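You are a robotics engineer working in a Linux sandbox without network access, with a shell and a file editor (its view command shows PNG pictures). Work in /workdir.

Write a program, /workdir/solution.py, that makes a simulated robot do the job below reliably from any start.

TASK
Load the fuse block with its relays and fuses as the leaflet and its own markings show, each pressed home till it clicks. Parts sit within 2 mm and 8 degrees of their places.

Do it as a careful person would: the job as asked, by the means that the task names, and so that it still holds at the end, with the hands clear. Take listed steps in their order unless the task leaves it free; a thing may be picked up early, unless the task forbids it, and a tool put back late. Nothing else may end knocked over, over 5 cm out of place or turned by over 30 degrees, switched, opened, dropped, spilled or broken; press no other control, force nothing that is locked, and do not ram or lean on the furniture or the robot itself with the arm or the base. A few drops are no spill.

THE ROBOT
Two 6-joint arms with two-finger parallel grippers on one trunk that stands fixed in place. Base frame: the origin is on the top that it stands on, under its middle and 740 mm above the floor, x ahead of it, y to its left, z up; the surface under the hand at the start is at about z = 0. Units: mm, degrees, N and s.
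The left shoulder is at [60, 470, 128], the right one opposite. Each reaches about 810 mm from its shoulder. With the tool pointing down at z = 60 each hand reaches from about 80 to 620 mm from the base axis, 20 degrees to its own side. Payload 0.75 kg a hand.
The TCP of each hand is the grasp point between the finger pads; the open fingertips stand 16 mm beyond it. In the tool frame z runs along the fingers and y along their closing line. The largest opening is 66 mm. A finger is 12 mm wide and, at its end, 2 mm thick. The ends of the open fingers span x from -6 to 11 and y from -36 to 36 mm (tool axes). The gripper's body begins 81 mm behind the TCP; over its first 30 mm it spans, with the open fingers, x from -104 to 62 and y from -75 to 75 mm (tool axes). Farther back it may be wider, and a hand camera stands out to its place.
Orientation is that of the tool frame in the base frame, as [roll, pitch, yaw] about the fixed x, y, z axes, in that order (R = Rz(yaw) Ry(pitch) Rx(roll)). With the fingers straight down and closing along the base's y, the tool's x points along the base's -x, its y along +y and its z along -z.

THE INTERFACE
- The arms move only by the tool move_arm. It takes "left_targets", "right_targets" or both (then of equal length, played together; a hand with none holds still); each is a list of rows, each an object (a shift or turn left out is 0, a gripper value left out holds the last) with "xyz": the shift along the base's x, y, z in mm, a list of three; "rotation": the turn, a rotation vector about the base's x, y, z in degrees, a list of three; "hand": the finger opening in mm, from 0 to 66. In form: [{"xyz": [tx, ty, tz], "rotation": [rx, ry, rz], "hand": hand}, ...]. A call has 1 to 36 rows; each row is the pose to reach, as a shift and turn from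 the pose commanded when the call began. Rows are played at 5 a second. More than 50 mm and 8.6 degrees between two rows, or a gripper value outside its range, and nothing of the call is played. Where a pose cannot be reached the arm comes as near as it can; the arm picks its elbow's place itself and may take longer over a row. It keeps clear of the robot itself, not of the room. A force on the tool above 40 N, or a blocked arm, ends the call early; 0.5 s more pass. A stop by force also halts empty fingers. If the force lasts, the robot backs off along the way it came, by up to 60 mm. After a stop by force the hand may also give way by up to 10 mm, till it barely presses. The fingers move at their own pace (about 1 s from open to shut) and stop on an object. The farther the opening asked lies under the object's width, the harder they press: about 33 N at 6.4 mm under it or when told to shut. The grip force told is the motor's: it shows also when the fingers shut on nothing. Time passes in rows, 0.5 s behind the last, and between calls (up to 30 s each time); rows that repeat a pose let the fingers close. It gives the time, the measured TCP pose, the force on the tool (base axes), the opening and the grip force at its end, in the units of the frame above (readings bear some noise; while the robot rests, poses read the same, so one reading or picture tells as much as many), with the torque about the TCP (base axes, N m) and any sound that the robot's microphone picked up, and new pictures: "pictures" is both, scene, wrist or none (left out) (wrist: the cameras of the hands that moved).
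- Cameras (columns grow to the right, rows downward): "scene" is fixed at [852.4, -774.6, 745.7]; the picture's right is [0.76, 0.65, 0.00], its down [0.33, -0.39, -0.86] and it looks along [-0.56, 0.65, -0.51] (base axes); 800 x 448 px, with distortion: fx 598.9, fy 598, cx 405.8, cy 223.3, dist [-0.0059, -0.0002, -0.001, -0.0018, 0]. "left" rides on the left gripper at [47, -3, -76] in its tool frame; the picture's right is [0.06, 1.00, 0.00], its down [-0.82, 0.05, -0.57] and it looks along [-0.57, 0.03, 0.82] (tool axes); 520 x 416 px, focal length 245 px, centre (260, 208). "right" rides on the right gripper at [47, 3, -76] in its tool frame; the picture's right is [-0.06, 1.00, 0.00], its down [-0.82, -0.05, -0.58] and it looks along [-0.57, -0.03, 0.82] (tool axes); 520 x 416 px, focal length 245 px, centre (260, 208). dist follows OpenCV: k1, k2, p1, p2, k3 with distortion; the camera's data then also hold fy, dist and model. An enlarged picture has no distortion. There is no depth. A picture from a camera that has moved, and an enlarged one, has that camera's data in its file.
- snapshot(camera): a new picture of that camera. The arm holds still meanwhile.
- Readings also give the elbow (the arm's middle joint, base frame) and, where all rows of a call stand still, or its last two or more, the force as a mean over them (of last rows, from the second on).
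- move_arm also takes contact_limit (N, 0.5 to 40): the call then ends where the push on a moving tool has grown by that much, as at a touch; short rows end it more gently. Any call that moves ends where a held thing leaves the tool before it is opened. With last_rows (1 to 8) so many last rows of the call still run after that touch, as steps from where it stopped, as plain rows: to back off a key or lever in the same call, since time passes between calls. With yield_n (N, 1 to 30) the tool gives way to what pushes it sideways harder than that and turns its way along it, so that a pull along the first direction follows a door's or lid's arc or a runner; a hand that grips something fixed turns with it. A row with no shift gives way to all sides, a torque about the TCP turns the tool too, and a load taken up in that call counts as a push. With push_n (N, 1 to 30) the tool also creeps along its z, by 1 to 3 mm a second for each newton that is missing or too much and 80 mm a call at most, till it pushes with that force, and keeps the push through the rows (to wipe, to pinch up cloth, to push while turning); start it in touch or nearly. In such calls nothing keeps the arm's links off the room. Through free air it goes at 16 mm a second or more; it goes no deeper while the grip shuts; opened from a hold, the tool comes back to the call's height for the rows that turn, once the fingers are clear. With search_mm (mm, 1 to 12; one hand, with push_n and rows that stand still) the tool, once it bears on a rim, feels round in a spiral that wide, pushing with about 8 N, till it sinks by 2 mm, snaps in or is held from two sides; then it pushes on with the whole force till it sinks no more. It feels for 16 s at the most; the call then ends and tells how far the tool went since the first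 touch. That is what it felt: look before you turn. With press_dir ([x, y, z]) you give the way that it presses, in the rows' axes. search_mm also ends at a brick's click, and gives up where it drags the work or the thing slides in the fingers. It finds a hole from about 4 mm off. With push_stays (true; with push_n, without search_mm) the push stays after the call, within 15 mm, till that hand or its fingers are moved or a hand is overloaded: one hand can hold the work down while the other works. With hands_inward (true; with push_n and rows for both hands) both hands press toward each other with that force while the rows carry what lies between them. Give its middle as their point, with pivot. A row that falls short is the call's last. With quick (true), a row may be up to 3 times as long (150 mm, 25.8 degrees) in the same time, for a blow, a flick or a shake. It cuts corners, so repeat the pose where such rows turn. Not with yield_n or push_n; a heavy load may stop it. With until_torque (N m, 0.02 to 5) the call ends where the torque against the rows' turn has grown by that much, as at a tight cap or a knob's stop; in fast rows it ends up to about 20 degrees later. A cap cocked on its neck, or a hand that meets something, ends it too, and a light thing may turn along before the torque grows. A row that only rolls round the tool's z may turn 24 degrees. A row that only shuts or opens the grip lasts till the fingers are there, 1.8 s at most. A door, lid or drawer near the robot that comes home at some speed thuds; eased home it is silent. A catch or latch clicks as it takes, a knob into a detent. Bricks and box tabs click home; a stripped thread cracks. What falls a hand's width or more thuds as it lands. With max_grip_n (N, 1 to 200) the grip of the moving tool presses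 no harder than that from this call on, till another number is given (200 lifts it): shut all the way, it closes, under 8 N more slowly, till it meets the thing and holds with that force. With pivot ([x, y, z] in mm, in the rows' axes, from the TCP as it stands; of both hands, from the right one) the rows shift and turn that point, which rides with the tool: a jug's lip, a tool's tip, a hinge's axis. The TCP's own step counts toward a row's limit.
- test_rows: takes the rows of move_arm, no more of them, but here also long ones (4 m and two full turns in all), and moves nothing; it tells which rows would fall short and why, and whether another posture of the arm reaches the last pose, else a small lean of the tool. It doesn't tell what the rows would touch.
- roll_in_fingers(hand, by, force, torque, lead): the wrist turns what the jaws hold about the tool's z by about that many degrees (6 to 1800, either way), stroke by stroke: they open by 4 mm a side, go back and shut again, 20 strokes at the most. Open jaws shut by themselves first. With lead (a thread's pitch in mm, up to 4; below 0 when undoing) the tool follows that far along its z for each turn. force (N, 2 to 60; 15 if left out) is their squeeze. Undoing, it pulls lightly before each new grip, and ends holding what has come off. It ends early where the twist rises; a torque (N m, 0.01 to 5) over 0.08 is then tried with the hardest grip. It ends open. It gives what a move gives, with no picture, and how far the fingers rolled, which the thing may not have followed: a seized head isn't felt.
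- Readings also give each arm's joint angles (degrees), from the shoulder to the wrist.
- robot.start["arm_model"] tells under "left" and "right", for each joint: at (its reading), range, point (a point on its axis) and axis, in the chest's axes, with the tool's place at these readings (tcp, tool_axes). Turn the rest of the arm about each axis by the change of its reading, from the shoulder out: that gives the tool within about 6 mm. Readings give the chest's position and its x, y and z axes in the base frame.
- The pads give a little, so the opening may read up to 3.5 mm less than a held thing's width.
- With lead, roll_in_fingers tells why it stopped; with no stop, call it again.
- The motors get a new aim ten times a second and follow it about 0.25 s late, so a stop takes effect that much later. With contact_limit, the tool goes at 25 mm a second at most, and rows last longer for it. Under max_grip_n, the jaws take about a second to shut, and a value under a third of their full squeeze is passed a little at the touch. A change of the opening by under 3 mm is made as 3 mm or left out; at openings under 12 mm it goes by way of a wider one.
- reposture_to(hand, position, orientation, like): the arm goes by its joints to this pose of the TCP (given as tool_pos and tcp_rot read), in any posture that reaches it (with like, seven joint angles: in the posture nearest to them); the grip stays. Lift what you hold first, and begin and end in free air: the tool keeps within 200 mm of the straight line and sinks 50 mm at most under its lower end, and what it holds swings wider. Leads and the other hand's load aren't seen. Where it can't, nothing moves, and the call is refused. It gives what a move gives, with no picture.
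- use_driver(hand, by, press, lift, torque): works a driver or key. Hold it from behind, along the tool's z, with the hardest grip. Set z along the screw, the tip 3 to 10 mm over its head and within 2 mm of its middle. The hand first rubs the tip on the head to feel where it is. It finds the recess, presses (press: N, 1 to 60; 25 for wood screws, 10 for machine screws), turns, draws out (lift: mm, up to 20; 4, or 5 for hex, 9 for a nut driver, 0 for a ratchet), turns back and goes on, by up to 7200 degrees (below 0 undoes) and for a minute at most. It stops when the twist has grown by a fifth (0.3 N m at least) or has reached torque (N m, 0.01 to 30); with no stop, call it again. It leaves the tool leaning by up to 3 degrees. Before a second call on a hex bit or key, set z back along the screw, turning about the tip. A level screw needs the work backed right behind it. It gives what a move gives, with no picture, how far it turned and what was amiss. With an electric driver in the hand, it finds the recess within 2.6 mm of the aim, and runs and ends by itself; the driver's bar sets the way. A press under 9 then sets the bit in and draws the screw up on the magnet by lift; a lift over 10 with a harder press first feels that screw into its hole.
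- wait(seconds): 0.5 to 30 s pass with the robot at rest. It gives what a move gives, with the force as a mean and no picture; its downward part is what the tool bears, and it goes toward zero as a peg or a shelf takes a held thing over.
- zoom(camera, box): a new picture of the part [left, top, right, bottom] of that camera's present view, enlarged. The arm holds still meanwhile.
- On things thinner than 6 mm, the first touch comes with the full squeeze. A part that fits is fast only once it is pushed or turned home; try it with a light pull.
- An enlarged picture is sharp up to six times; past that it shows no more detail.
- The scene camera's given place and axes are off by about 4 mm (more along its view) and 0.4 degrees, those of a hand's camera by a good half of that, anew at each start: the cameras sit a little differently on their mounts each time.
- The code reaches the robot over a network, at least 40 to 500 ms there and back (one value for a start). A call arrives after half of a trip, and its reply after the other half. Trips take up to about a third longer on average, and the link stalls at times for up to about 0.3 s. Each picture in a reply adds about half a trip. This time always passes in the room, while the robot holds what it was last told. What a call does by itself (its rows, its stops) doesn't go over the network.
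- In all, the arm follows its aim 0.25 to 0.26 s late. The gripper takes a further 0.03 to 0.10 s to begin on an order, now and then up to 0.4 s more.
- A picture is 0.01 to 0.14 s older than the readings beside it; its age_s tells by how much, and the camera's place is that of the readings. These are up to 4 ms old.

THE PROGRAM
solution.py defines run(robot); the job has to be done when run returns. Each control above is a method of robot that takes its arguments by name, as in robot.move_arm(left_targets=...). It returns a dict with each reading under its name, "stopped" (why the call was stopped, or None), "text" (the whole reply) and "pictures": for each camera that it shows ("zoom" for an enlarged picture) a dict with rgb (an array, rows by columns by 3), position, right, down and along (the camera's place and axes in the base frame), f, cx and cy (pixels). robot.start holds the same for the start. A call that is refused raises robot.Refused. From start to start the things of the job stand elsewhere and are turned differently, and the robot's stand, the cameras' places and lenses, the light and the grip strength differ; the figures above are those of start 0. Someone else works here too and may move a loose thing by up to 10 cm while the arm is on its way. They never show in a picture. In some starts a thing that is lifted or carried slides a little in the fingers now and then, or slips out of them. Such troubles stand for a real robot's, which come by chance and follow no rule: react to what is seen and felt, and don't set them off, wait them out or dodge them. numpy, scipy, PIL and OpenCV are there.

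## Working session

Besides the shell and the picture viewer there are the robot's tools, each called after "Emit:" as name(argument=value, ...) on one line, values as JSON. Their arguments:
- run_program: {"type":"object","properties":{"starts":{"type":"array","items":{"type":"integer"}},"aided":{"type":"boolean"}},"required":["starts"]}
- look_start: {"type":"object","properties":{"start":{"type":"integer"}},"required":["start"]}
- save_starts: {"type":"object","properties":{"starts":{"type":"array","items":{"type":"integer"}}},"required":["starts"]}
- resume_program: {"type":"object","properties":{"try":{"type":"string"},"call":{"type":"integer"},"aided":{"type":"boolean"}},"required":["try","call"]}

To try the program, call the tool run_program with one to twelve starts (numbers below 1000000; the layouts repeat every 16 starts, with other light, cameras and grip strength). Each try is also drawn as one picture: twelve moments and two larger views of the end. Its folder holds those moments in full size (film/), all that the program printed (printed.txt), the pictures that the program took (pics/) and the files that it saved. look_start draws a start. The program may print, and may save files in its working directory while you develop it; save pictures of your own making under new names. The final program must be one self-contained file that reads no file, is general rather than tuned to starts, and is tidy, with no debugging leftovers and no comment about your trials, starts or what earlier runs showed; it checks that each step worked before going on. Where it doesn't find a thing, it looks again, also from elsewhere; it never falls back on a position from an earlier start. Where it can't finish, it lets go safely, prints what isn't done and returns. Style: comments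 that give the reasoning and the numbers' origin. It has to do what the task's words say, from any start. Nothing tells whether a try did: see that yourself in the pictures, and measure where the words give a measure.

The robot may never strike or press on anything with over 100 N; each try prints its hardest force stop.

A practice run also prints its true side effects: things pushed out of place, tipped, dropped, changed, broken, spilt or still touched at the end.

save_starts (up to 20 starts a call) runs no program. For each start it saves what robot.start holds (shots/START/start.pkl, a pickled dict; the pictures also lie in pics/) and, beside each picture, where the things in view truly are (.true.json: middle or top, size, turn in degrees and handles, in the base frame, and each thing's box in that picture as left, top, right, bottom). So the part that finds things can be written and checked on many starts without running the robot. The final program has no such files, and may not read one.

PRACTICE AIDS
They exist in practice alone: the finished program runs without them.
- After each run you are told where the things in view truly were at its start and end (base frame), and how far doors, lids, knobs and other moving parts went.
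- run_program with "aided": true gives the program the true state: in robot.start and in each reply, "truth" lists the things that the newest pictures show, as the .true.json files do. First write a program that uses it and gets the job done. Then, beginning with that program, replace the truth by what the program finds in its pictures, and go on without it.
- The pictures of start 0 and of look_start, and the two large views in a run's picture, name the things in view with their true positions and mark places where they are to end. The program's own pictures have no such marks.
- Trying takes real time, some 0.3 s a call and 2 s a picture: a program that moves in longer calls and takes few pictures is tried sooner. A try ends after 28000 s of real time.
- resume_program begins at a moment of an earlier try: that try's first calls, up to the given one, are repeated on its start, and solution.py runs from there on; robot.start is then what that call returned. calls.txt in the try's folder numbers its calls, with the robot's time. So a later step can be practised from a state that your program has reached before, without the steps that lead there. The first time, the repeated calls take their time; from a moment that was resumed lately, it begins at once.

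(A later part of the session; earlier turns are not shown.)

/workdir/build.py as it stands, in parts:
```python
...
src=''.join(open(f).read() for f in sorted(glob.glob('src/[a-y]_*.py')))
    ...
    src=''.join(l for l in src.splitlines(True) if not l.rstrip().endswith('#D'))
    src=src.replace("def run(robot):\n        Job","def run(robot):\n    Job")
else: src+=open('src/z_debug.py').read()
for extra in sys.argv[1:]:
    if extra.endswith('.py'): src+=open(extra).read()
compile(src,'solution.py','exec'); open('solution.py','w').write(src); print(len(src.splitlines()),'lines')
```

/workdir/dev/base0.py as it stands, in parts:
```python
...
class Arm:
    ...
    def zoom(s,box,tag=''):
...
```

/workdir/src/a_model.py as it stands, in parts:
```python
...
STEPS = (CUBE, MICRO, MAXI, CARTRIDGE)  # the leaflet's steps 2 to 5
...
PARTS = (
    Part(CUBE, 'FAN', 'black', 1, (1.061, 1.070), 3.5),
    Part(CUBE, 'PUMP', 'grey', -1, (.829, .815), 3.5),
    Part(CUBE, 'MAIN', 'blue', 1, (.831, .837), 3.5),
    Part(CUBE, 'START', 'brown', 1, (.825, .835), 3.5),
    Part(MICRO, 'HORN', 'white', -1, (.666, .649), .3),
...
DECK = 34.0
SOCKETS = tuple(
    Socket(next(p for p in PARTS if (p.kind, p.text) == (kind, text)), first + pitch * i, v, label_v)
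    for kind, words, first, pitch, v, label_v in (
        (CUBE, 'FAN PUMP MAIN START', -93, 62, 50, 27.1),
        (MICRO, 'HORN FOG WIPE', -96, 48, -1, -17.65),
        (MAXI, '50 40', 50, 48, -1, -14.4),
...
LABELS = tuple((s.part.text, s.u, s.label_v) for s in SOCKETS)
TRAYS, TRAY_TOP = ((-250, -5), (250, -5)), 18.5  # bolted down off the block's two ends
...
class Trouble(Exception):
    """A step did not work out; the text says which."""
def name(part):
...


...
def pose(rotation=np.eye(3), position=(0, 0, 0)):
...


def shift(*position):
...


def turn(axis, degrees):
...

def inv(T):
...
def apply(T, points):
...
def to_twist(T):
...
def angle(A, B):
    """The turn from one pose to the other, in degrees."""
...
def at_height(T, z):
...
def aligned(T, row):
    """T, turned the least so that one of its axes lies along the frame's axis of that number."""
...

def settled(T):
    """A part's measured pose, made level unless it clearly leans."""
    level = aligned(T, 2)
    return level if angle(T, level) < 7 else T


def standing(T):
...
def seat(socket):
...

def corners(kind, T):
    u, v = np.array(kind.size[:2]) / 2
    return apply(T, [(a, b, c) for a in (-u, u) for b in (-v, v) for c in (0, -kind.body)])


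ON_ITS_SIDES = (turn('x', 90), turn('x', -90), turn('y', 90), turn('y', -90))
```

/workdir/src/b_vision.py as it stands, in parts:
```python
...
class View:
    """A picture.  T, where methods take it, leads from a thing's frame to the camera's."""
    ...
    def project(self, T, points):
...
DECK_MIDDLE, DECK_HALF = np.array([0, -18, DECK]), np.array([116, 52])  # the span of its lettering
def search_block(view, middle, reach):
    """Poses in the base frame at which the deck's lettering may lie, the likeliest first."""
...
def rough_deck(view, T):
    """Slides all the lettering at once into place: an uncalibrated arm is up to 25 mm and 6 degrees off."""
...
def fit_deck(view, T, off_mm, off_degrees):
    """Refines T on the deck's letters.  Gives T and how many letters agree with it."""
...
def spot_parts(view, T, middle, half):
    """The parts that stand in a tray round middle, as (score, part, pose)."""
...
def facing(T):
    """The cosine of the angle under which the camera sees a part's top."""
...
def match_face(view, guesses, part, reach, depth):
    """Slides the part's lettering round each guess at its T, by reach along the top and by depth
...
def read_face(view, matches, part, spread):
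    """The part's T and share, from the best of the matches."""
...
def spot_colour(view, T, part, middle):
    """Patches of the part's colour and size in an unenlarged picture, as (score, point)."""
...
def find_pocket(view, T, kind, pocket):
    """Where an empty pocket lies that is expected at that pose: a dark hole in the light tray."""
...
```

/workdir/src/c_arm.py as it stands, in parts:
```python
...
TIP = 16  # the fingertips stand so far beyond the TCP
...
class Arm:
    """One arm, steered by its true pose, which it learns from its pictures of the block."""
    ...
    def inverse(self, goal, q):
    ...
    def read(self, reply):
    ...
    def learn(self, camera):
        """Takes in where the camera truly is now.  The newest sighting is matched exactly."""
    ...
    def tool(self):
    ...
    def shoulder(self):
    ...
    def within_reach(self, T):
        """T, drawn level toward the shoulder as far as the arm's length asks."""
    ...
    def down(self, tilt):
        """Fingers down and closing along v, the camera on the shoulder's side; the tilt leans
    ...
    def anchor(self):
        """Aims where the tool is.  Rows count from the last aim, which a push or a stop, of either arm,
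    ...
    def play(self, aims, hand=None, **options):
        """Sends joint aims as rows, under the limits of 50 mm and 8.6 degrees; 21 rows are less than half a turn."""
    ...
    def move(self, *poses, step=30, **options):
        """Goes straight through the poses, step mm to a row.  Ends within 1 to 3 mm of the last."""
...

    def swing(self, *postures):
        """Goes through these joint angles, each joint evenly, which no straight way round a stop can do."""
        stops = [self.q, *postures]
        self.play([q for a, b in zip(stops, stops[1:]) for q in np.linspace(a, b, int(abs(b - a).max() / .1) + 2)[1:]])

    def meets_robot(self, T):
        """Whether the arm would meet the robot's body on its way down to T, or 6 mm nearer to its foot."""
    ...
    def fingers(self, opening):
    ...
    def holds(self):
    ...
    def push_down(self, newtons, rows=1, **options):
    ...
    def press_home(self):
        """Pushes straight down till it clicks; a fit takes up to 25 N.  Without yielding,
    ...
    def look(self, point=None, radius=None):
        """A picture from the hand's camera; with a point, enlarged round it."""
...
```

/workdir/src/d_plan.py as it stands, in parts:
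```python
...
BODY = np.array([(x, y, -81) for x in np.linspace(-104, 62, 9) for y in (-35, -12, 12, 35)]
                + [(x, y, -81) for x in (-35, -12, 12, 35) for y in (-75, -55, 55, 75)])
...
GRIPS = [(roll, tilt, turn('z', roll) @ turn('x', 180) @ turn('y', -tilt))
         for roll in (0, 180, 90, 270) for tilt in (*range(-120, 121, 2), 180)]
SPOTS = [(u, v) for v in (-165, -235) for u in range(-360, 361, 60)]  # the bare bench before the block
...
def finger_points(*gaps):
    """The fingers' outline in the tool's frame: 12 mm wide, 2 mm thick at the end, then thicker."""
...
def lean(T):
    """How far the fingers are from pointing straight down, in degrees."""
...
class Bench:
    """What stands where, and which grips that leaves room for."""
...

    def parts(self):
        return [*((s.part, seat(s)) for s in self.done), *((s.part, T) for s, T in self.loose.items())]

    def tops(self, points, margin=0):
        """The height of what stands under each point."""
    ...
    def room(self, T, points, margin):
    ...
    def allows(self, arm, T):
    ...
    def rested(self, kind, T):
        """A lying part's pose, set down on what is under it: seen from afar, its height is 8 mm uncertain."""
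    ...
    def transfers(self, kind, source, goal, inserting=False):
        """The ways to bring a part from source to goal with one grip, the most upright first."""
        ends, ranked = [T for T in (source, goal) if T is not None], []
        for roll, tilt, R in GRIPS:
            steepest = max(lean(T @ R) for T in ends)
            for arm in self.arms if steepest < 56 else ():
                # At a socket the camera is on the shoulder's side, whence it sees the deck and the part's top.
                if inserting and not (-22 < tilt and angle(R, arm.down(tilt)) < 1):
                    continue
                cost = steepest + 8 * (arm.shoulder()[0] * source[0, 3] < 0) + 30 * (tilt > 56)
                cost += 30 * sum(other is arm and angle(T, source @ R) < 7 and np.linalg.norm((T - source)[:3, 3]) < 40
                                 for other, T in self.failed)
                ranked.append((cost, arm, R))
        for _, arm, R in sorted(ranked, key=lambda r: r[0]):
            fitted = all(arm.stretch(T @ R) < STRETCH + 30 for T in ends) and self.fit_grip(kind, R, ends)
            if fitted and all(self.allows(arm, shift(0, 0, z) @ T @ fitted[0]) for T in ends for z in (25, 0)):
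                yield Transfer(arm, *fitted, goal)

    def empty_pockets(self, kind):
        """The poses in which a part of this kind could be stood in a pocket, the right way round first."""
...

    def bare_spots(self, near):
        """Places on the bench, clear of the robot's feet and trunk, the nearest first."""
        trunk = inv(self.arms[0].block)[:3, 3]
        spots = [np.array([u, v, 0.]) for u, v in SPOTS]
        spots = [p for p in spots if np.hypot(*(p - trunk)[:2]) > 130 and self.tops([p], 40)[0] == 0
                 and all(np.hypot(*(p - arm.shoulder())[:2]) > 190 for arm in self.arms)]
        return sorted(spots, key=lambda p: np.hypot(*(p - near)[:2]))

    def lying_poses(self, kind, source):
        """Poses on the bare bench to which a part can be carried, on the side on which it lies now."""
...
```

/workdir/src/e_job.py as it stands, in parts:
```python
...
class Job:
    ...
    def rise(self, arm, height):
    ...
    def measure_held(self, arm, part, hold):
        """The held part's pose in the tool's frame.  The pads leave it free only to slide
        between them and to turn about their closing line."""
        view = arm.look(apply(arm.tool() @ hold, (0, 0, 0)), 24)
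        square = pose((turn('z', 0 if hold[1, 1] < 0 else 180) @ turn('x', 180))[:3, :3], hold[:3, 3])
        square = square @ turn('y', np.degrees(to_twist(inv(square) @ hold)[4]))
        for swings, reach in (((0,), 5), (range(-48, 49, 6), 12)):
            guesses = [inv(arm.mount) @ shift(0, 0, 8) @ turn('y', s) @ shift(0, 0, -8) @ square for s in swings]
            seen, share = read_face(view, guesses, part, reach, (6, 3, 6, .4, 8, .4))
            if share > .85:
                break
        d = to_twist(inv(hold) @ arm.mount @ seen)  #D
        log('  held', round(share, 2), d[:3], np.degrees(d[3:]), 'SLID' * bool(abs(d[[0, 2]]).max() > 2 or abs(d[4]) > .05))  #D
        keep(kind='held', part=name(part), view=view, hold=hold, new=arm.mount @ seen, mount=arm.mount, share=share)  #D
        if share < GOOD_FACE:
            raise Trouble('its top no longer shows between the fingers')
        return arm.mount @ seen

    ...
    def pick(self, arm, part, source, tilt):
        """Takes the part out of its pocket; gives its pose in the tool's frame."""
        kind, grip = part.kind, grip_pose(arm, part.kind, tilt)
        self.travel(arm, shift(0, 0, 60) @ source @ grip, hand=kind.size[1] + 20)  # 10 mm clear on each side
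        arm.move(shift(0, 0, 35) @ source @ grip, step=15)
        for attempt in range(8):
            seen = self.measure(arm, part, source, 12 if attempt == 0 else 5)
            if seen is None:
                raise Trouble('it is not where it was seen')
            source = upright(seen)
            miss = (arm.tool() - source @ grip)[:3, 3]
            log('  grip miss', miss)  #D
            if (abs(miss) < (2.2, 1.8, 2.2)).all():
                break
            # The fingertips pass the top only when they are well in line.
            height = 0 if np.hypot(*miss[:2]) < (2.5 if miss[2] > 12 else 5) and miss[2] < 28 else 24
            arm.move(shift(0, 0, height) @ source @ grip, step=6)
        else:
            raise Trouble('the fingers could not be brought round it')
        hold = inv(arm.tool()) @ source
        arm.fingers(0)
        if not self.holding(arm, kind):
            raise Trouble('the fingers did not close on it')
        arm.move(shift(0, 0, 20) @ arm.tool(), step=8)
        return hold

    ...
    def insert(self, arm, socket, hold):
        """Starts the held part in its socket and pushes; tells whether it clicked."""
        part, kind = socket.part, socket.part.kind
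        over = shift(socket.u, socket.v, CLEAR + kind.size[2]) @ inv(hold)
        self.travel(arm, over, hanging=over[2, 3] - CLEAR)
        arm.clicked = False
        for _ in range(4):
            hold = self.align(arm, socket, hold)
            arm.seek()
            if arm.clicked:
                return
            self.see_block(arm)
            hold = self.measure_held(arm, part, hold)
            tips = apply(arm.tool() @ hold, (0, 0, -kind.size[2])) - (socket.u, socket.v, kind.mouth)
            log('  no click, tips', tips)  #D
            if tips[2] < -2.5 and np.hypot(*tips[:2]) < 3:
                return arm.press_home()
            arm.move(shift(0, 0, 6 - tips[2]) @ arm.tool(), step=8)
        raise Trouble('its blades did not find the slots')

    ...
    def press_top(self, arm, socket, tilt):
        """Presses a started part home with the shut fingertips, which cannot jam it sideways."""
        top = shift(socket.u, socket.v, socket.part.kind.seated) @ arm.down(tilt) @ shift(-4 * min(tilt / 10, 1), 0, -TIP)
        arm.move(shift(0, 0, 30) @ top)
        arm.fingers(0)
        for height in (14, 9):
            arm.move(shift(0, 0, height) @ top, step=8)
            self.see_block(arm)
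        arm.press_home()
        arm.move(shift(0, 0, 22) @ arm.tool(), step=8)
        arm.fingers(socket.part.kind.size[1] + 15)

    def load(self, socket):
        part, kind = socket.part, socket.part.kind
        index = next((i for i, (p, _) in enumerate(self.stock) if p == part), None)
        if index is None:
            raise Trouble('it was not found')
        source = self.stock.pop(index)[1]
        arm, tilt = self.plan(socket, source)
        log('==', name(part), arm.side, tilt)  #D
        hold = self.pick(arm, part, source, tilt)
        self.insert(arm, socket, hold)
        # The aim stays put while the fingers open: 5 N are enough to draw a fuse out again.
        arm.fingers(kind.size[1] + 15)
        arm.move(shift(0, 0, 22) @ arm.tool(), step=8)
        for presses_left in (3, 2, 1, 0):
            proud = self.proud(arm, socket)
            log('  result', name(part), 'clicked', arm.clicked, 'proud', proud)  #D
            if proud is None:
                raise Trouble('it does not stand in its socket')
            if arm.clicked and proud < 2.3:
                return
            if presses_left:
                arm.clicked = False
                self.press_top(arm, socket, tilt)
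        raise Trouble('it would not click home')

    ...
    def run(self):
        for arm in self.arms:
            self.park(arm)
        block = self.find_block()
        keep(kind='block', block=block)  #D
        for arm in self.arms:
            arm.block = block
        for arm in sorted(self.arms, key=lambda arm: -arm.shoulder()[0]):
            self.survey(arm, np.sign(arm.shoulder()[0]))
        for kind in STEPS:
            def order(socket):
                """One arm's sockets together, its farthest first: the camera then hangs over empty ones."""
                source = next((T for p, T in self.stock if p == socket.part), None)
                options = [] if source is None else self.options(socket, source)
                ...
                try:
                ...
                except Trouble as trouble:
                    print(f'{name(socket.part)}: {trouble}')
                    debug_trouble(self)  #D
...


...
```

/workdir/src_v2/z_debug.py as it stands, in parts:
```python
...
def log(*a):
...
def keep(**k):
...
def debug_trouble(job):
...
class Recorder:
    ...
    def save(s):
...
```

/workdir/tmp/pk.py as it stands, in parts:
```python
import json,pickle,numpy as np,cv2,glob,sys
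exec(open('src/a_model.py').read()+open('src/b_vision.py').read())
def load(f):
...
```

```bash
cd /workdir && mv src/e_job.py tmp/old_job.py && cat > src/e_find.py <<'EOF'


# ------------------------------------------------------ getting about and finding

CLEAR = 88  # all that hangs from a hand travels at this height, 15 over the seated relays
GOOD_FACE = .75  # the right word explains over 0.85 of the contrast


class Scout:
    """Moves the arms over the bench and finds out where things are."""

    def __init__(self, robot):
        self.robot = robot
        self.arms = [Arm(robot, 'left'), Arm(robot, 'right')]
        self.arm = None  # the one that is at work
        self.bench = Bench(self.arms)

    def use(self, arm):
        """Only one arm works at a time, so that they cannot meet.  With None, both rest."""
        if arm is not self.arm:
            if self.arm is not None:
                self.arm.park()
            self.arm = arm
            if arm is not None:
                arm.anchor()

    def travel(self, T, hand=None):
        """Goes over everything to T, or to above it."""
        arm = self.arm
        hanging = 38 if arm.holds() else TIP  # a held relay's blades end 38 mm under the TCP
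        height = CLEAR + max(hanging, *(-(BODY @ P[2, :3]).min() for P in (arm.tool(), T)))
        arm.rise(height)
        posture = arm.posture(T)
        if posture is not None and (abs(posture - arm.q).max() > 1.75 or angle(arm.tool(), T) > 75):
            arm.swing(arm.inverse(arm.aloft(T), posture))
            arm.move(arm.aloft(T), at_height(T, max(T[2, 3], height)), hand=hand)
        else:
            here = arm.tool()
            arm.move(at_height(here, max(here[2, 3], height)), at_height(T, max(T[2, 3], height)), hand=hand)

    def overlook(self, point, distance, arms=None):
        """Brings the point into the upper third of a hand's picture, which the fingers leave free.
        Tells whether an arm gets there."""
        for arm in arms or sorted(self.arms, key=lambda arm: np.linalg.norm(arm.shoulder() - point)):
            sight = apply(arm.mount, np.array([0, -.41, .91]) * distance)
            for tilt in (*range(0, 61, 5), -10, -20, -30):
                T = shift(*point) @ arm.down(tilt) @ shift(*-sight)
                if self.bench.allows(arm, at_height(T, max(T[2, 3], CLEAR + TIP))):
                    self.use(arm)
                    self.travel(T, hand=66)
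                    return True
        return False

    # ---- the block

    def find_block(self):
        """The block's pose in the base frame, from the scene camera or else from the hands'."""
        scene = View(self.robot.start['pictures']['scene'])
        middle = (250, 0)  # of the bench that both arms reach

        def enlarged(point, radius):
            box = scene.box(inv(scene.given), point, radius)
            return View(self.robot.zoom(camera='scene', box=box)['pictures']['zoom'])

        def confirmed(view, guess):
            T, letters = fit_deck(view, rough_deck(view, inv(view.given) @ guess), 10, 1)
            log('confirm', letters)  #D
            return at_height(aligned(view.given @ T, 2), 0) if letters >= 12 else None

        for guess in search_block(enlarged((*middle, DECK), 260), middle, 280):
            block = confirmed(enlarged(apply(guess, DECK_MIDDLE), 130), guess)
            if block is not None:
                return block
        for arm in self.arms:
            self.use(arm)
            side = np.sign(arm.shoulder()[1])
            for x, y in ((250, 200), (170, 100), (300, 100)):
                arm.move(shift(x, y * side, 250) @ turn('z', 90 * side) @ turn('x', 180), hand=66)
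                view = arm.look()
                for guess in search_block(view, middle, 280):
                    block = confirmed(view, guess)
                    if block is not None:
                        return block
        raise Trouble('the fuse block was not found')

    def see_block(self, rough=False):
        """Corrects the arm's idea of its pose by a picture of the deck."""
        arm = self.arm
        view, T = arm.look(), inv(arm.camera())
        T, letters = fit_deck(view, rough_deck(view, T), 15, 4) if rough else fit_deck(view, T, 3, .7)
        if letters < (10 if rough else 2):
            log('  no deck', letters)  #D
            return False
        old = arm.tool()  #D
        arm.learn(inv(T))
        log('  deck', letters, (arm.tool() - old)[:3, 3], np.degrees(to_twist(arm.tool() @ inv(old))[3:]))  #D
        return True

    def calibrate(self, arm):
        """Two good views of the deck, from two postures."""
        side, good = np.sign(arm.shoulder()[0]), 0
        for u, v, distance in ((50, -15, 210), (80, -15, 170), (20, -30, 200), (60, -45, 190), (90, 0, 220), (0, 0, 180)):
            good += self.overlook((side * u, v, DECK), distance, [arm]) and self.see_block(rough=True)
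            if good == 2:
                return
        raise Trouble(f'the {arm.side} camera could not read the block')

    # ---- the parts

    def survey(self, tray):
        """Reads the parts that stand in a tray, half of it to a picture."""
        if not self.overlook((*tray, 38), 190):
            return
        found = []
        for middle in np.add(tray, [(0, -55), (0, 55)]):
            found += spot_parts(self.arm.look((*middle, 38), 70), inv(self.arm.camera()), middle, (70, 75))
        for score, part, T in sorted(found, key=lambda f: -f[0]):
            if self.bench.note(part, T):
                log('stock', name(part), round(score, 2), T[:3, 3])  #D

    def measure(self, part, T, reach, slant=1.):
        """A part's pose, from a close picture of where it should be; None if it isn't there."""
        view, camera = self.arm.look(T[:3, 3], 16 + reach), self.arm.camera()
        # Its turn about the upright is open by 5 degrees, its slant by the given figure.
        spread = np.r_[8, 8, 8, np.maximum(5 * abs(T[2, :3]), slant)]
        seen, share = read_face(view, match_face(view, [inv(camera) @ T], part, reach, reach / 2), part, spread)
        log('  part', round(share, 2), (camera @ seen)[:3, 3], np.degrees(to_twist(camera @ seen)[3:]))  #D
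        keep(kind='face', part=name(part), view=view, seen=seen, camera=camera, share=share, guess=T)  #D
        return camera @ seen if share > GOOD_FACE else None

    def scan(self, part, middle):
        """Points near middle at which the part may lie, by its colour, as (score, point)."""
        if not self.overlook(middle, 240):
            return []
        view, T = self.arm.look(), inv(self.arm.camera())
        keep(kind='scan', part=name(part), view=view, camera=self.arm.camera(), middle=middle, parts=self.bench.parts())  #D
        # Its middle is about 10 mm over what it lies on: the bench, a tray or the deck.
        spots = [spot for z in (10, 30, 50) for spot in spot_colour(view, T, part, (*middle[:2], z))]
        return [(score, p) for score, p in spots if abs(self.bench.tops([p], -4)[0] + 10 - p[2]) < 12
                and all(np.hypot(*(P[:2, 3] - p[:2])) > (24 if other.colour == part.colour else 10)
                        for other, P in self.bench.parts())]

    def read_at(self, part, point):
        """The part's pose if its lettering shows near the point, whichever way it lies."""
        view, camera = self.arm.look(point, 36), self.arm.camera()
        poses = [inv(camera) @ shift(*point) @ turn('z', yaw) @ R @ shift(0, 0, part.kind.body / 2)
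                 for R in (np.eye(4), *ON_ITS_SIDES) for yaw in range(0, 360, 8)]
        matches = match_face(view, [T for T in poses if facing(T) > .25], part, 14, 10)
        # The same word also stands on the deck and on other parts.
        others = view.project(inv(camera), [(u, v, DECK) for text, u, v in LABELS if text == part.text]
                              + [P[:3, 3] for other, P in self.bench.parts() if other.text == part.text])
        matches = [(score, T) for score, T in matches[:300]
                   if np.linalg.norm(others - view.project(T, (0, 0, 0)), axis=1).min() > 9 * view.f / T[2, 3]]
        seen, share = read_face(view, matches, part, (10, 10, 10, 6, 6, 6))
        log('  read at', point, round(share, 2), (camera @ seen)[:3, 3], np.degrees(to_twist(camera @ seen)[3:]))  #D
        keep(kind='orbit', part=name(part), view=view, seen=seen, camera=camera, share=share, point=point)  #D
        return self.bench.rested(part.kind, settled(camera @ seen)) if share > .82 else None

    def walk_round(self, part, point):
        """Looks at the point from six sides, as far as the arms reach, until the part is read there."""
        unseen = list(range(0, 360, 60))
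        for arm in sorted(self.arms, key=lambda arm: arm is not self.arm):
            views = []
            for yaw in unseen:
                # From 90 mm aside the point shows between the open fingers.
                T = at_height(shift(*point) @ turn('z', yaw) @ shift(90, 0, 0) @ turn('x', 180), CLEAR + TIP)
                if self.bench.allows(arm, T) and self.bench.room(T, finger_points(66), 10) > 10:
                    views.append((arm.posture(T)[5], yaw, T))
            for _, yaw, T in sorted(views, key=lambda v: v[0]):
                self.use(arm)
                self.travel(T, hand=66)
                unseen.remove(yaw)
                found = self.read_at(part, point)
                if found is not None:
                    return found
        return None

    def search(self, socket, hint):
        """Finds the socket's part: in a tray, round the hint, then all over the bench."""
        part, tried = socket.part, []
        log('SEARCH', name(part), hint)  #D
        for tray in TRAYS:
            if socket not in self.bench.loose and (hint is None or np.hypot(*(hint[:2] - tray)) < 160):
                self.survey(tray)
        if socket in self.bench.loose:
            return self.bench.loose[socket]
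        # A picture covers 110 mm along u and 400 along v.
        near = [] if hint is None else [(hint[0] + du, hint[1], 10) for du in (0, -110, 110)]
        for middles in (near, [(u, v, 10) for v in (0, -280) for u in range(-440, 441, 110)]):
            spots = sorted((spot for middle in middles for spot in self.scan(part, middle)), key=lambda s: -s[0])[:6]
            log('  spots', spots)  #D
            if hint is not None:  # on the block, a dark part shows by its lettering alone
                spots.append((0, np.r_[hint[:2], self.bench.tops([hint])[0] + 12]))
            for score, point in spots:
                if all(np.hypot(*(point - other)[:2]) > 15 for other in tried):
                    tried.append(point)
                    found = self.walk_round(part, point)
                    if found is not None:
                        return found
                    if score > .4:  # its colour is plain to see, so its lettering is hidden
                        return at_height(shift(*point) @ turn('x', 180), self.bench.tops([point])[0])
        raise Trouble('it was not found')
EOF
cat > src/f_job.py <<'EOF'


# ----------------------------------------------------------------------- the job

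class Job(Scout):
    """Handles the parts, one at a time."""

    hold = None  # the held part's pose in the tool's frame, where it is known

    def plan(self, socket, source):
        for transfer in self.bench.routes(socket, source):
            self.use(transfer.arm)
            if not any(self.arm.meets_robot(T @ transfer.grip) for T in (source, transfer.goal) if T is not None):
                return transfer
        raise Trouble('no arm can take it where it lies')

    def pick(self, part, source, transfer):
        """Takes the part up, after checking in close pictures that the fingers are round it."""
        arm, grip, opening, goal = transfer
        self.bench.failed.append((arm, source @ grip))  # until it has worked
        self.travel(shift(0, 0, 60) @ source @ grip, hand=opening)
        arm.move(shift(0, 0, 35) @ source @ grip, step=15)
        for attempt in range(8):
            if facing(inv(arm.camera()) @ source) > .15:
                seen = self.measure(part, source, 12 if attempt == 0 else 5, 1 if level(source) else 5)
                if seen is None and attempt == 0:
                    raise Trouble('it is not where it was seen')
                source = source if seen is None else settled(seen)
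            miss = (arm.tool() - source @ grip)[:3, 3]
            log('  grip miss', miss)  #D
            if abs(miss).max() < 2.2 and abs(miss @ arm.tool()[:3, 1]) < 1.8:
                break
            # The fingertips pass the top only when they are well in line.
            height = 0 if np.hypot(*miss[:2]) < (2.5 if miss[2] > 12 else 5) and miss[2] < 28 else 24
            arm.move(shift(0, 0, height) @ source @ grip, step=6)
        else:
            if goal is not None:
                raise Trouble('the fingers could not be brought round it')
        self.hold = None if goal is None else inv(arm.tool()) @ source
        arm.fingers(0)
        if not (arm.holds() if goal is None else self.gripped(part.kind)):
            arm.fingers(opening)
            raise Trouble('the fingers did not close on it')
        self.bench.failed.pop()
        arm.move(shift(0, 0, 20) @ arm.tool(), step=8)

    def gripped(self, kind):
        return abs(self.arm.gap + 1 - abs(self.hold[1, :2]) @ kind.size[:2]) < 3  # the pads give by about 1 mm

    def measure_held(self, part):
        """Brings the hold up to date, and tells whether it could.  The pads leave a part
        free only to slide between them and to turn about their closing line."""
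        arm = self.arm
        if not self.gripped(part.kind):
            self.hold = None
            raise Trouble('it slipped in the fingers')
        view = arm.look(apply(arm.tool(), self.hold[:3, 3]), 24)
        square = aligned(self.hold, 1)
        closing = abs(square[1, :3]) > .5
        spread = np.r_[np.where(closing, 3, 6), np.where(closing, 8, .4)]
        for swings, reach in (((0,), 5), (range(-48, 49, 6), 12)):
            guesses = [inv(arm.mount) @ shift(0, 0, 8) @ turn('y', s) @ shift(0, 0, -8) @ square for s in swings]
            matches = match_face(view, [T for T in guesses if facing(T) > .05], part, reach, reach / 2)
            seen, share = read_face(view, matches, part, spread)
            if share > .85:
                break
        d = to_twist(inv(self.hold) @ arm.mount @ seen)  #D
        log('  held', round(share, 2), d[:3], np.degrees(d[3:]), 'SLID' * bool(abs(d[[0, 2]]).max() > 2 or abs(d[4]) > .05))  #D
        keep(kind='held', part=name(part), view=view, hold=self.hold, new=arm.mount @ seen, mount=arm.mount, share=share)  #D
        if share > GOOD_FACE:
            self.hold = arm.mount @ seen
        return share > GOOD_FACE

    def check_hold(self, part):
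        """As measure_held, which may fail only where the camera grazes the part's top."""
        if not self.measure_held(part) and facing(inv(self.arm.mount) @ self.hold) > .3:
            self.hold = None
            raise Trouble('its top no longer shows between the fingers')

    def tips(self, kind, goal):
        """Where the held part's lower end is, from where it is to be."""
        end = (0, 0, -kind.size[2])
        return apply(self.arm.tool() @ self.hold, end) - apply(goal, end)

    def align(self, part, entry, by_deck):
        """Brings the part's lower end 4 mm over the opening, whose chamfer catches 1 mm to each side."""
        for attempt in range(8):
            if by_deck:
                self.see_block()
            self.check_hold(part)
            if self.bench.room(entry @ inv(self.hold), BODY, 5) < 12:  # it has yet to sink by 10 mm
                raise Trouble('it slid so far that the hand has no room')
            miss = self.tips(part.kind, entry)
            log('  hover', miss, np.degrees(to_twist(self.arm.tool() @ self.hold)[3:]))  #D
            if np.hypot(*miss[:2]) < .8 + .15 * attempt and miss[2] < 7:
                return
            height = 4 if miss[2] < 25 and np.hypot(*miss[:2]) < 5 else 18
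            self.arm.move(shift(0, 0, height) @ entry @ inv(self.hold), step=8)
        if np.linalg.norm(self.tips(part.kind, entry) - (0, 0, 4)) > 4:
            raise Trouble('it could not be brought over the opening')

    def release(self, opening):
        """The aim stays put while the fingers open: 5 N are enough to draw a fuse out again."""
        self.arm.fingers(opening)
        self.arm.move(shift(0, 0, 22) @ self.arm.tool(), step=8)

    # ---- into the socket

    def insert(self, socket):
        """Starts the held part in its socket and pushes."""
        arm, part, kind = self.arm, socket.part, socket.part.kind
        entry = at_height(seat(socket), kind.mouth + kind.size[2])
        self.travel(entry @ inv(self.hold))
        for _ in range(4):
            self.align(part, entry, by_deck=True)
            arm.push_down(20, search_mm=3)
            if arm.clicked:
                return
            self.see_block()
            self.measure_held(part)
            tips = self.tips(kind, entry)
            log('  no click, tips', tips)  #D
            if tips[2] < -2.5 and np.hypot(*tips[:2]) < 3:
                return arm.press_home()
            arm.move(shift(0, 0, 6 - tips[2]) @ arm.tool(), step=8)
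        raise Trouble('its blades did not find the slots')

    def press_top(self, socket):
        """Presses a started part home with the shut fingertips, which cannot jam it sideways."""
        arm = self.arm
        R = arm.tool()[:3, :3]
        top = seat(socket) @ pose(R) @ shift(np.clip(23 * R[2, 0], -4, 4), 0, -TIP)  # their lower edge near its middle
        arm.move(shift(0, 0, 30) @ top)
        arm.fingers(0)
        for height in (14, 9):
            arm.move(shift(0, 0, height) @ top, step=8)
            self.see_block()
        arm.press_home()
        arm.move(shift(0, 0, 22) @ arm.tool(), step=8)
        arm.fingers(socket.part.kind.size[1] + 15)

    def make_sure(self, socket):
        """From just above a part in its socket: presses it until it has clicked and is seen to be down."""
        for presses in range(4):
            self.see_block()
            seen = self.measure(socket.part, seat(socket), 7, slant=2)
            if seen is None or not in_socket(socket, seen):
                raise Trouble('it does not stand in its socket')
            proud = (seen - seat(socket))[2, 3]
            log('  result', name(socket.part), 'clicked', self.arm.clicked, 'proud', proud)  #D
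            # A click comes only once; one that went unheard is made up for by two full presses.
            if proud < 2.3 and (self.arm.clicked or presses >= 2):
                return
            if presses < 3:
                self.arm.clicked = False
                self.press_top(socket)
        raise Trouble('it would not click home')

    # ---- anywhere else, to take it afresh

    def stand(self, part, pocket):
        """Stands the held part in an empty pocket; gives its pose there."""
        arm, kind = self.arm, part.kind
        entry = at_height(pocket, TRAY_TOP + kind.size[2])
        over = entry @ inv(self.hold)
        # The part would hide the pocket, so the camera looks from 48 mm aside.
        self.travel(shift(*-48 * over[:2, 0] / np.hypot(*over[:2, 0]), 0) @ over)
        view = arm.look((*pocket[:2, 3], TRAY_TOP), 36)
        keep(kind='pocket', part=name(part), view=view, camera=arm.camera(), pocket=pocket)  #D
        found = find_pocket(view, inv(arm.camera()), kind, pocket)
        if found is None:
            self.bench.forget(pocket)
            raise Trouble('the pocket was not seen to be empty')
        entry = at_height(found, entry[2, 3])
        self.travel(entry @ inv(self.hold))
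        self.align(part, entry, by_deck=False)
        arm.push_down(9, search_mm=4)
        placed = arm.tool() @ self.hold
        log('  stood', (placed - found)[:3, 3])  #D
        self.release(arm.gap + 10)
        return at_height(aligned(placed, 2), kind.stored)

    def lay_down(self, T):
        """Lowers the held part from 12 mm over the tool pose T till it touches, and lets it go."""
        self.travel(T)
        self.arm.move(shift(0, 0, 12) @ T, step=10)
        self.arm.push_down(3, rows=10)
        self.release(min(self.arm.gap + 16, 66))

    def tumble(self):
        """Lays down a part whose lettering is hidden, with the hand far over, so that it falls on a side."""
        arm = self.arm
        for spot in self.bench.bare_spots(arm.shoulder(), 380):  # there the arm can look from all sides
            T = shift(*spot[:2], 26) @ arm.down(50)
            if self.bench.allows(arm, T) and not arm.meets_robot(T):
                return self.lay_down(T)
        raise Trouble('there is no room to lay it down')

    def put_down(self, socket, goal):
        """Frees the hand: at the goal, or without one in a pocket or on the bench."""
        arm, part = self.arm, socket.part
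        if goal is None and self.hold is not None:
            goal = next((P for P in self.bench.empty_pockets(part.kind)
                         if lean(P @ inv(self.hold)) < 56 and self.bench.allows(arm, P @ inv(self.hold))), None)
        if goal is None:
            self.tumble()
        elif standing(goal):
            self.bench.loose[socket] = self.stand(part, goal)
        else:
            self.lay_down(goal @ inv(self.hold))
            self.bench.loose[socket] = goal

    # ---- all of it

    def advance(self, socket, source):
        """Takes the part one move toward its seat.  Most need only one."""
        part = socket.part
        transfer = self.plan(socket, source)
        log('==', name(part), transfer.arm.side, 'lean', lean(source @ transfer.grip), 'goal', None if transfer.goal is None else to_twist(transfer.goal))  #D
        self.arm.clicked = False
        if in_socket(socket, source):
            self.travel(source @ transfer.grip, hand=transfer.opening)
            self.arm.move(shift(0, 0, 22) @ source @ transfer.grip, step=10)
        else:
            self.pick(part, source, transfer)
            if transfer.goal is None or not in_socket(socket, transfer.goal):
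                return self.put_down(socket, transfer.goal)
            self.insert(socket)
            self.release(part.kind.size[1] + 15)
        self.make_sure(socket)
        self.bench.done.add(socket)

    def load(self, socket):
        """Tries until the socket is loaded, and ends with an empty hand."""
        hint, troubles = None, []
        for attempt in range(16):
            giving_up = attempt >= 12 or troubles.count('it was not found') >= 2
            try:
                if self.arm.holds():
                    self.put_down(socket, None)
                elif socket in self.bench.done or giving_up:
                    return
                elif socket in self.bench.loose:
                    self.advance(socket, self.bench.loose.pop(socket))
                else:
                    self.bench.loose[socket] = self.search(socket, hint)
                    continue
            except (Trouble, self.robot.Refused) as trouble:
                print(f'{name(socket.part)}: {trouble}')
                log('TROUBLE', trouble); self.robot.snapshot(camera='scene'); self.arm.look()  #D
                troubles.append(str(trouble))
                if troubles[-1] == 'it was not found':
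                    continue
            hint = self.arm.tool()[:3, 3]

    def run(self):
        for arm in (*self.arms, None):  # out of the scene camera's view
            self.use(arm)
        block = self.find_block()
        keep(kind='block', block=block)  #D
        for arm in self.arms:
            arm.block = block
        for arm in sorted(self.arms, key=lambda arm: -arm.shoulder()[0]):
            self.calibrate(arm)
        for tray in TRAYS[::-1]:
            self.survey(tray)
        for kind in STEPS:
            waiting = [s for s in SOCKETS if s.part.kind == kind]
            while waiting:
                socket = self.bench.next_of(waiting, self.arm)
                waiting.remove(socket)
                self.load(socket)


def run(robot):
    robot = Recorder(robot)  #D
    job = Job(robot)
    try:
        job.run()
    except (Trouble, robot.Refused) as trouble:
        print(trouble)
    finally:  #D
        robot.save()  #D
    job.use(None)
    for socket in SOCKETS:
        if socket not in job.bench.done:
            print(f'Not done: the {name(socket.part)} is not home in its socket.')
    robot.save()  #D
EOF
python - <<'EOF'
import re
def sub(f,a,b):
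    s=open(f).read(); assert s.count(a)==1,(f,a,s.count(a)); open(f,'w').write(s.replace(a,b))
sub('src/a_model.py','''def settled(T):
    """A part's measured pose, made level unless it clearly leans."""
    level = aligned(T, 2)
    return level if angle(T, level) < 7 else T
''','''def level(T):
    return angle(T, aligned(T, 2)) < 7


def settled(T):
    """A part's measured pose, made level unless it clearly leans."""
    return aligned(T, 2) if level(T) else T
''')
sub('src/a_model.py','''def corners(kind, T):''','''def in_socket(socket, T):
    """Whether a part with this pose has been started in the socket, the right way round."""
    kind, miss = socket.part.kind, (T - seat(socket))[:3, 3]
    return np.hypot(*miss[:2]) < 4 and angle(T, seat(socket)) < 15 and T[2, 3] < kind.mouth + kind.size[2]


def corners(kind, T):''')
sub('src/c_arm.py','''    def swing(self, *postures):
        """Goes through these joint angles, each joint evenly, which no straight way round a stop can do."""
        stops = [self.q, *postures]
        self.play([q for a, b in zip(stops, stops[1:]) for q in np.linspace(a, b, int(abs(b - a).max() / .1) + 2)[1:]])
''','''    def rise(self, height):
        for _ in range(4):
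            if self.tool()[2, 3] > height - 6:
                return
            self.move(at_height(self.tool(), height))
        raise Trouble(f'the {self.side} hand is caught')

    def aloft(self, T):
        """T, raised so that the hand is over all on the bench however the wrist is turned."""
        height = 220 + np.linalg.norm(self.wrist) - (T[2, :3] @ self.wrist)
        return self.within_reach(at_height(T, max(T[2, 3], height)))

    def swing(self, posture):
        """Rises and turns each joint evenly to these angles; a straight way could run into a joint's stop."""
        self.move(self.aloft(self.tool()))
        self.play(np.linspace(self.q, posture, int(abs(posture - self.q).max() / .1) + 2)[1:])

    def park(self):
        if abs(self.q - self.rest).max() > .1:
            self.swing(self.rest)
''')
sub('src/d_plan.py','''for tilt in (*range(-120, 121, 2), 180)]''','''for tilt in range(-180, 180, 2)]''')
sub('src/d_plan.py','''    def parts(self):''','''    def note(self, part, T):
        """Takes in a part that was read in a tray, unless one is known to be there; pockets are 40 apart."""
        socket = next((s for s in SOCKETS if s.part == part and s not in self.done and s not in self.loose), None)
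        if socket is None or any(np.hypot(*(T - other)[:2, 3]) < 22 for other in self.loose.values()):
            return False
        self.forget(T)
        self.loose[socket] = T
        self.pockets.append((part.kind, T))
        return True

    def forget(self, pocket):
        self.pockets = [(kind, P) for kind, P in self.pockets if np.hypot(*(P - pocket)[:2, 3]) > 22]

    def parts(self):''')
sub('src/d_plan.py','''                cost = steepest + 8 * (arm.shoulder()[0] * source[0, 3] < 0) + 30 * (tilt > 56)
''','''                # From a tilt of 50 degrees on, the camera no longer sees the part's top.
                if goal is None:  # leaning back now, the hand can tumble it farther
                    cost = steepest + abs(20 - np.degrees(np.arcsin((source @ R)[2, 0]))) * 2
                elif -130 < tilt <= 50 or not standing(goal):
                    cost = steepest + 30 * (tilt > 50) + 8 * (arm.shoulder()[0] * source[0, 3] < 0)
                else:
                    continue
''')
sub('src/d_plan.py','''    def bare_spots(self, near):
        """Places on the bench, clear of the robot's feet and trunk, the nearest first."""''','''    def bare_spots(self, point, distance=0):
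        """Places on the bench, clear of the robot's feet and trunk; first those so far from the point."""''')
sub('src/d_plan.py','''key=lambda p: np.hypot(*(p - near)[:2]))''','''key=lambda p: abs(np.hypot(*(p - point)[:2]) - distance))''')
open('src/d_plan.py','a').write('''
    def routes(self, socket, source):
        """The first moves by which a part can come to its socket, those of the shortest routes first."""
        kind = socket.part.kind
        if source[2, 2] < -.9:  # its lettering is hidden, so it is a lump of unknown turn
            yield from self.transfers(kind._replace(size=(40, 40), body=kind.size[1]), source, None)
            return
        yield from self.transfers(kind, source, seat(socket), inserting=True)
        pockets = [P for P in self.empty_pockets(kind) if not standing(source) or angle(P, source) > 45
                   or np.linalg.norm((P - source)[:3, 3]) > 15]
        for pocket in pockets:
            yield from self.transfers(kind, source, pocket)
        for lying in self.lying_poses(kind, source):
            if any(self.transfers(kind, source, lying)) and any(any(self.transfers(kind, lying, P)) for P in pockets):
                yield from self.transfers(kind, source, lying)
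        yield from self.transfers(kind, source, None)

    def next_of(self, waiting, arm):
        """Which of these sockets to load now: one whose part leaves room for the others.  The arm at work
        goes on if it can, with its farthest socket, so that its camera hangs over empty ones."""
        def first_way(socket):
            source = self.loose.pop(socket)
            way = next(self.transfers(socket.part.kind, source, seat(socket), inserting=True), None)
            self.loose[socket] = source
            return way

        ways = {s: first_way(s) for s in waiting if s in self.loose}
        ready = sorted((s for s in ways if ways[s]),
                       key=lambda s: (ways[s].arm is not arm, s.u * np.sign(ways[s].arm.shoulder()[0])))
        for socket in ready:
            self.done.add(socket)
            harmless = all(first_way(other) for other in ready if other != socket)
            self.done.remove(socket)
            if harmless:
                return socket
        return (ready or waiting)[0]
''')
s=open('src/z_debug.py').read()
s=re.sub(r'def debug_trouble.*?(?=class Recorder)','',s,flags=re.S); open('src/z_debug.py','w').write(s)
s=open('build.py').read().replace('''    src=src.replace("def run(robot):\\n        Job","def run(robot):\\n    Job")\n''',''); open('build.py','w').write(s)
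EOF
cat > tmp/off.py <<'EOF'
import json,pickle,glob,sys,time
exec(''.join(open(f).read() for f in sorted(glob.glob('src/[a-y]_*.py')))+open('src/z_debug.py').read())
POCK={('cube relay','FAN'):(-277,20),('cube relay','PUMP'):(-277,70),('cube relay','MAIN'):(-223,20),('cube relay','START'):(-223,70),('micro relay','HORN'):(-223,-30),('micro relay','WIPE'):(-277,-30),('micro relay','FOG'):(-277,-80),
 ('maxi fuse','50'):(223,35),('maxi fuse','40'):(223,75),('maxi fuse','20'):(277,35),('maxi fuse','60'):(277,75),('cartridge fuse','30'):(223,-45),('cartridge fuse','40'):(223,-5),('cartridge fuse','20'):(223,-85),('cartridge fuse','50'):(277,-5),('cartridge fuse','60'):(277,-85)}
class Fake:
    def __init__(s,st): s.start=st
def setup(s):
    th={}
    for f in glob.glob(f'shots/{s}/pics/*.true.json'):
        for t in json.load(open(f))['things']: th[t['name']]=t
    fan=th['black cube relay']; B=shift(*fan['centre'][:2],0)@turn('z',fan['yaw'])@shift(277,-20,0)
    job=Job(Fake(pickle.load(open(f'shots/{s}/start.pkl','rb'))))
    for a in job.arms: a.block=B
    for p in PARTS: job.bench.note(p,shift(*POCK[p.kind.name,p.text],p.kind.stored))
    job.bench.note(PARTS[12],shift(277,-45,37.1))
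    return job
def tilt(T): return round(-np.degrees(np.arcsin(T[2,0])))
if __name__=='__main__':
  for s in map(int,sys.argv[1:]) if sys.argv[1:] else range(16):
    job=setup(s); b=job.bench; t0=time.time(); arm=job.arms[0]; out=[]
    for kind in STEPS:
        waiting=[x for x in SOCKETS if x.part.kind==kind]
        while waiting:
            so=b.next_of(waiting,arm); waiting.remove(so); src=b.loose.pop(so)
            tr=next(b.transfers(kind,src,seat(so),True),None)
            if tr: arm=tr.arm
            out.append(f'{so.part.text}:'+(f'{tr.arm.side[0]}{tilt(tr.grip)}'+('' if tr.opening==kind.size[1]+20 else f'o{tr.opening-kind.size[1]:.0f}') if tr else 'NONE')); b.done.add(so)
    print(s,' '.join(out),round(time.time()-t0,1),flush=True)
EOF
python tmp/off.py
```

```text
0 MAIN:r0 PUMP:r18 FAN:r0 START:NONE WIPE:r0 FOG:r0 HORN:r0 50:l0 60:l18 20:l0 40:NONE 30:l12 40:l6 20:l0 50:l0 60:l0 30:l0 3.6
1 MAIN:r0 PUMP:r18 FAN:r0 START:NONE WIPE:r0 FOG:r0 HORN:r0 50:l0 60:l18 20:l0 40:NONE 30:l4 40:l0 20:l0 50:l0 60:l0 30:l0 3.5
2 MAIN:l4 PUMP:l18 FAN:l0 START:NONE WIPE:l0 FOG:l0 HORN:l0 50:r0 60:r18 20:r0 40:NONE 30:r0 40:r0 20:r0 50:r0 60:r0 30:r0 3.4
3 MAIN:r0 PUMP:r18 FAN:r0 START:NONE WIPE:r0 FOG:r0 HORN:r0 50:l0 60:l18 20:l0 40:NONE 30:l14 40:l8 20:l2 50:l0 60:l0 30:l0 3.8
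4 MAIN:l6 PUMP:l18 FAN:l0 START:NONE WIPE:l0 FOG:l0 HORN:l0 50:r0 60:r18 20:r0 40:NONE 30:r0 40:r0 20:r0 50:r0 60:r0 30:r0 3.3
5 PUMP:l40 FAN:l22 MAIN:r14 START:NONE WIPE:r22 FOG:l24o20 HORN:l10 50:r0 60:r18 20:r0 40:NONE 30:r0 40:r0 20:r0 50:r0 60:r0 30:r0 4.0
6 PUMP:l38 FAN:l22 MAIN:r18 START:NONE WIPE:r26 FOG:l22 HORN:l10 50:r0 60:r18 20:r0 40:NONE 30:r0 40:r0 20:r0 50:r0 60:r0 30:r0 3.9
7 PUMP:l26 FAN:l10 MAIN:r24o20 START:NONE WIPE:l26 FOG:l14 HORN:l0 50:r0 60:r18 20:r0 40:NONE 30:r0 40:r0 20:r0 50:r0 60:r0 30:r0 3.6
8 MAIN:l0 PUMP:l18 FAN:l0 START:NONE WIPE:l0 FOG:l0 HORN:l0 50:r0 60:r18 20:r0 40:NONE 30:r0 40:r0 20:r0 50:r0 60:r0 30:r0 3.3
9 MAIN:r0 PUMP:r18 FAN:r0 START:NONE WIPE:r0 FOG:r0 HORN:r0 50:l0 60:l18 20:l0 40:NONE 30:l6 40:l0 20:l0 50:l0 60:l0 30:l0 3.5
10 MAIN:l8 PUMP:l18 FAN:l0 START:NONE WIPE:l0 FOG:l0 HORN:l0 50:r0 60:r18 20:r0 40:NONE 30:r0 40:r0 20:r0 50:r0 60:r-2 30:r0 3.4
11 MAIN:l0 PUMP:l18 FAN:l0 START:NONE WIPE:l0 FOG:l0 HORN:l0 50:r0 60:r18 20:r0 40:NONE 30:r0 40:r0 20:r0 50:r0 60:r0 30:r0 3.2
12 MAIN:l4 PUMP:l18 FAN:l0 START:NONE WIPE:l0 FOG:l0 HORN:l0 50:r0 60:r18 20:r0 40:NONE 30:r0 40:r0 20:r0 50:r0 60:r0 30:r0 3.3
13 PUMP:l24o20 FAN:l8 MAIN:r20 START:NONE WIPE:l24o20 FOG:l12 HORN:l0 50:r0 60:r18 20:r0 40:NONE 30:r0 40:r0 20:r0 50:r0 60:r0 30:r0 3.5
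14 MAIN:l10 PUMP:l18 FAN:l0 START:NONE WIPE:l0 FOG:l0 HORN:l0 50:r0 60:r18 20:r0 40:NONE 30:r0 40:r0 20:r0 50:r0 60:r-2 30:r-2 3.3
15 MAIN:r0 PUMP:r18 FAN:r0 START:NONE WIPE:r0 FOG:r0 HORN:r0 50:l0 60:l18 20:l0 40:NONE 30:l0 40:l0 20:l0 50:l0 60:l0 30:l0 3.3
```

```bash
cd /workdir && python tmp/lay.py | cut -c1-330
```

```text
0 [152. -17.] 89.0 L [486. 100.] R [-454.   84.] []
1 [151.  16.] 87.0 L [449. 115.] R [-490.   66.] []
2 [187. -50.] -89.0 L [-522. -118.] R [ 417. -134.] []
3 [157. -26.] 85.0 L [485. 140.] R [-451.   58.] []
4 [219. -48.] -83.0 L [-534.  -95.] R [ 399. -209.] []
5 [ 325. -154.] -97.0 L [-587. -340.] R [ 345. -225.] []
6 [ 337. -146.] -95.0 L [-590. -330.] R [ 347. -248.] []
7 [ 335. -118.] -92.0 L [-578. -296.] R [ 361. -263.] []
8 [184. -33.] -84.0 L [-513.  -71.] R [ 422. -169.] []
9 [151.   0.] 90.0 L [470.  91.] R [-470.   91.] []
10 [183. -71.] -84.0 L [-550.  -66.] R [ 384. -164.] []
11 [209. -31.] -84.0 L [-513.  -96.] R [ 421. -194.] []
12 [186. -50.] -88.0 L [-524. -107.] R [ 416. -140.] []
13 [ 330. -119.] -88.0 L [-598. -249.] R [ 342. -282.] []
14 [176. -71.] -96.0 L [-526. -172.] R [409. -74.] []
15 [144.  24.] 93.0 L [450.  61.] R [-489.  110.] []
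[[-175.0, 175.0], [-104.0, 70.0], [0.0, 0.0], [2.0, 178.0], [-175.0, 175.0], [-105.0, 126.0], [-175.0, 175.0]] [[-175.0, 175.0], [-104.0, 70.0], [0.0, 0.0], [2.0, 178.0], [-175.0, 175.0], [-105.0, 126.0], [-175.0, 175.0]]
```

View /workdir/shots/2/pics/000_scene.png

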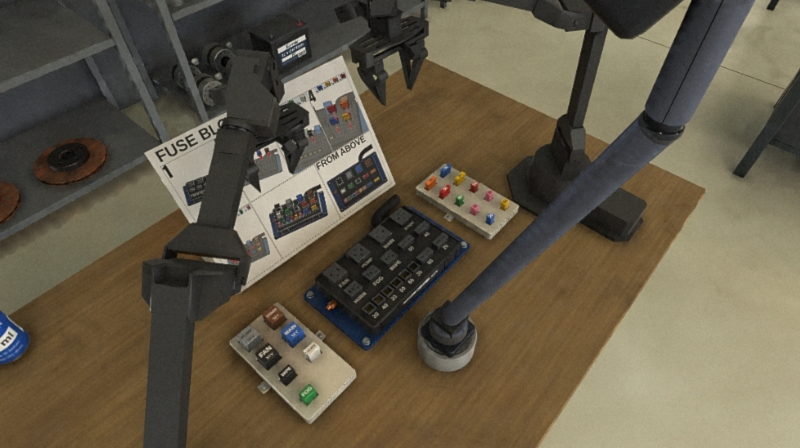

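```bash
cd /workdir && cat > tmp/leaf.py <<'EOF'
exec(open('tmp/off.py').read().split("if __name__")[0])
job=setup(2); B=job.arms[0].block; v=View(job.robot.start['pictures']['scene']); C=inv(B)@v.given
def ray(px): return C[:3,:3]@np.r_[(np.array(px)-v.centre)/v.f,1]
def onz(px,z): r=ray(px); return C[:3,3]+r*(z-C[2,3])/r[2]
def onu(px,u): r=ray(px); return C[:3,3]+r*(u-C[0,3])/r[0]
a,b=onz((241,290),5),onz((396,186),5); print(a,b, onu((145,152),a[0]),onu((342,55),b[0]))
from PIL import Image
ims=[]
for s in (0,2,5,9,12,14):
    job=setup(s); B=job.arms[0].block; v=View(job.robot.start['pictures']['scene']); im=v.rgb.copy()
    P=v.project(inv(v.given)@B,[a,b,onu((342,55),b[0]),onu((145,152),a[0])])
    cv2.polylines(im,[P.astype('i4')],True,(255,0,255),1); ims.append(im)
Image.fromarray(np.vstack([np.hstack(ims[i:i+2]) for i in (0,2,4)])).save('tmp/a.png')
EOF
python tmp/leaf.py
```

```text
[-231.05  173.19    5.  ] [166.16 132.6    5.  ] [-231.05  311.05  270.94] [166.16 266.87 278.03]
```

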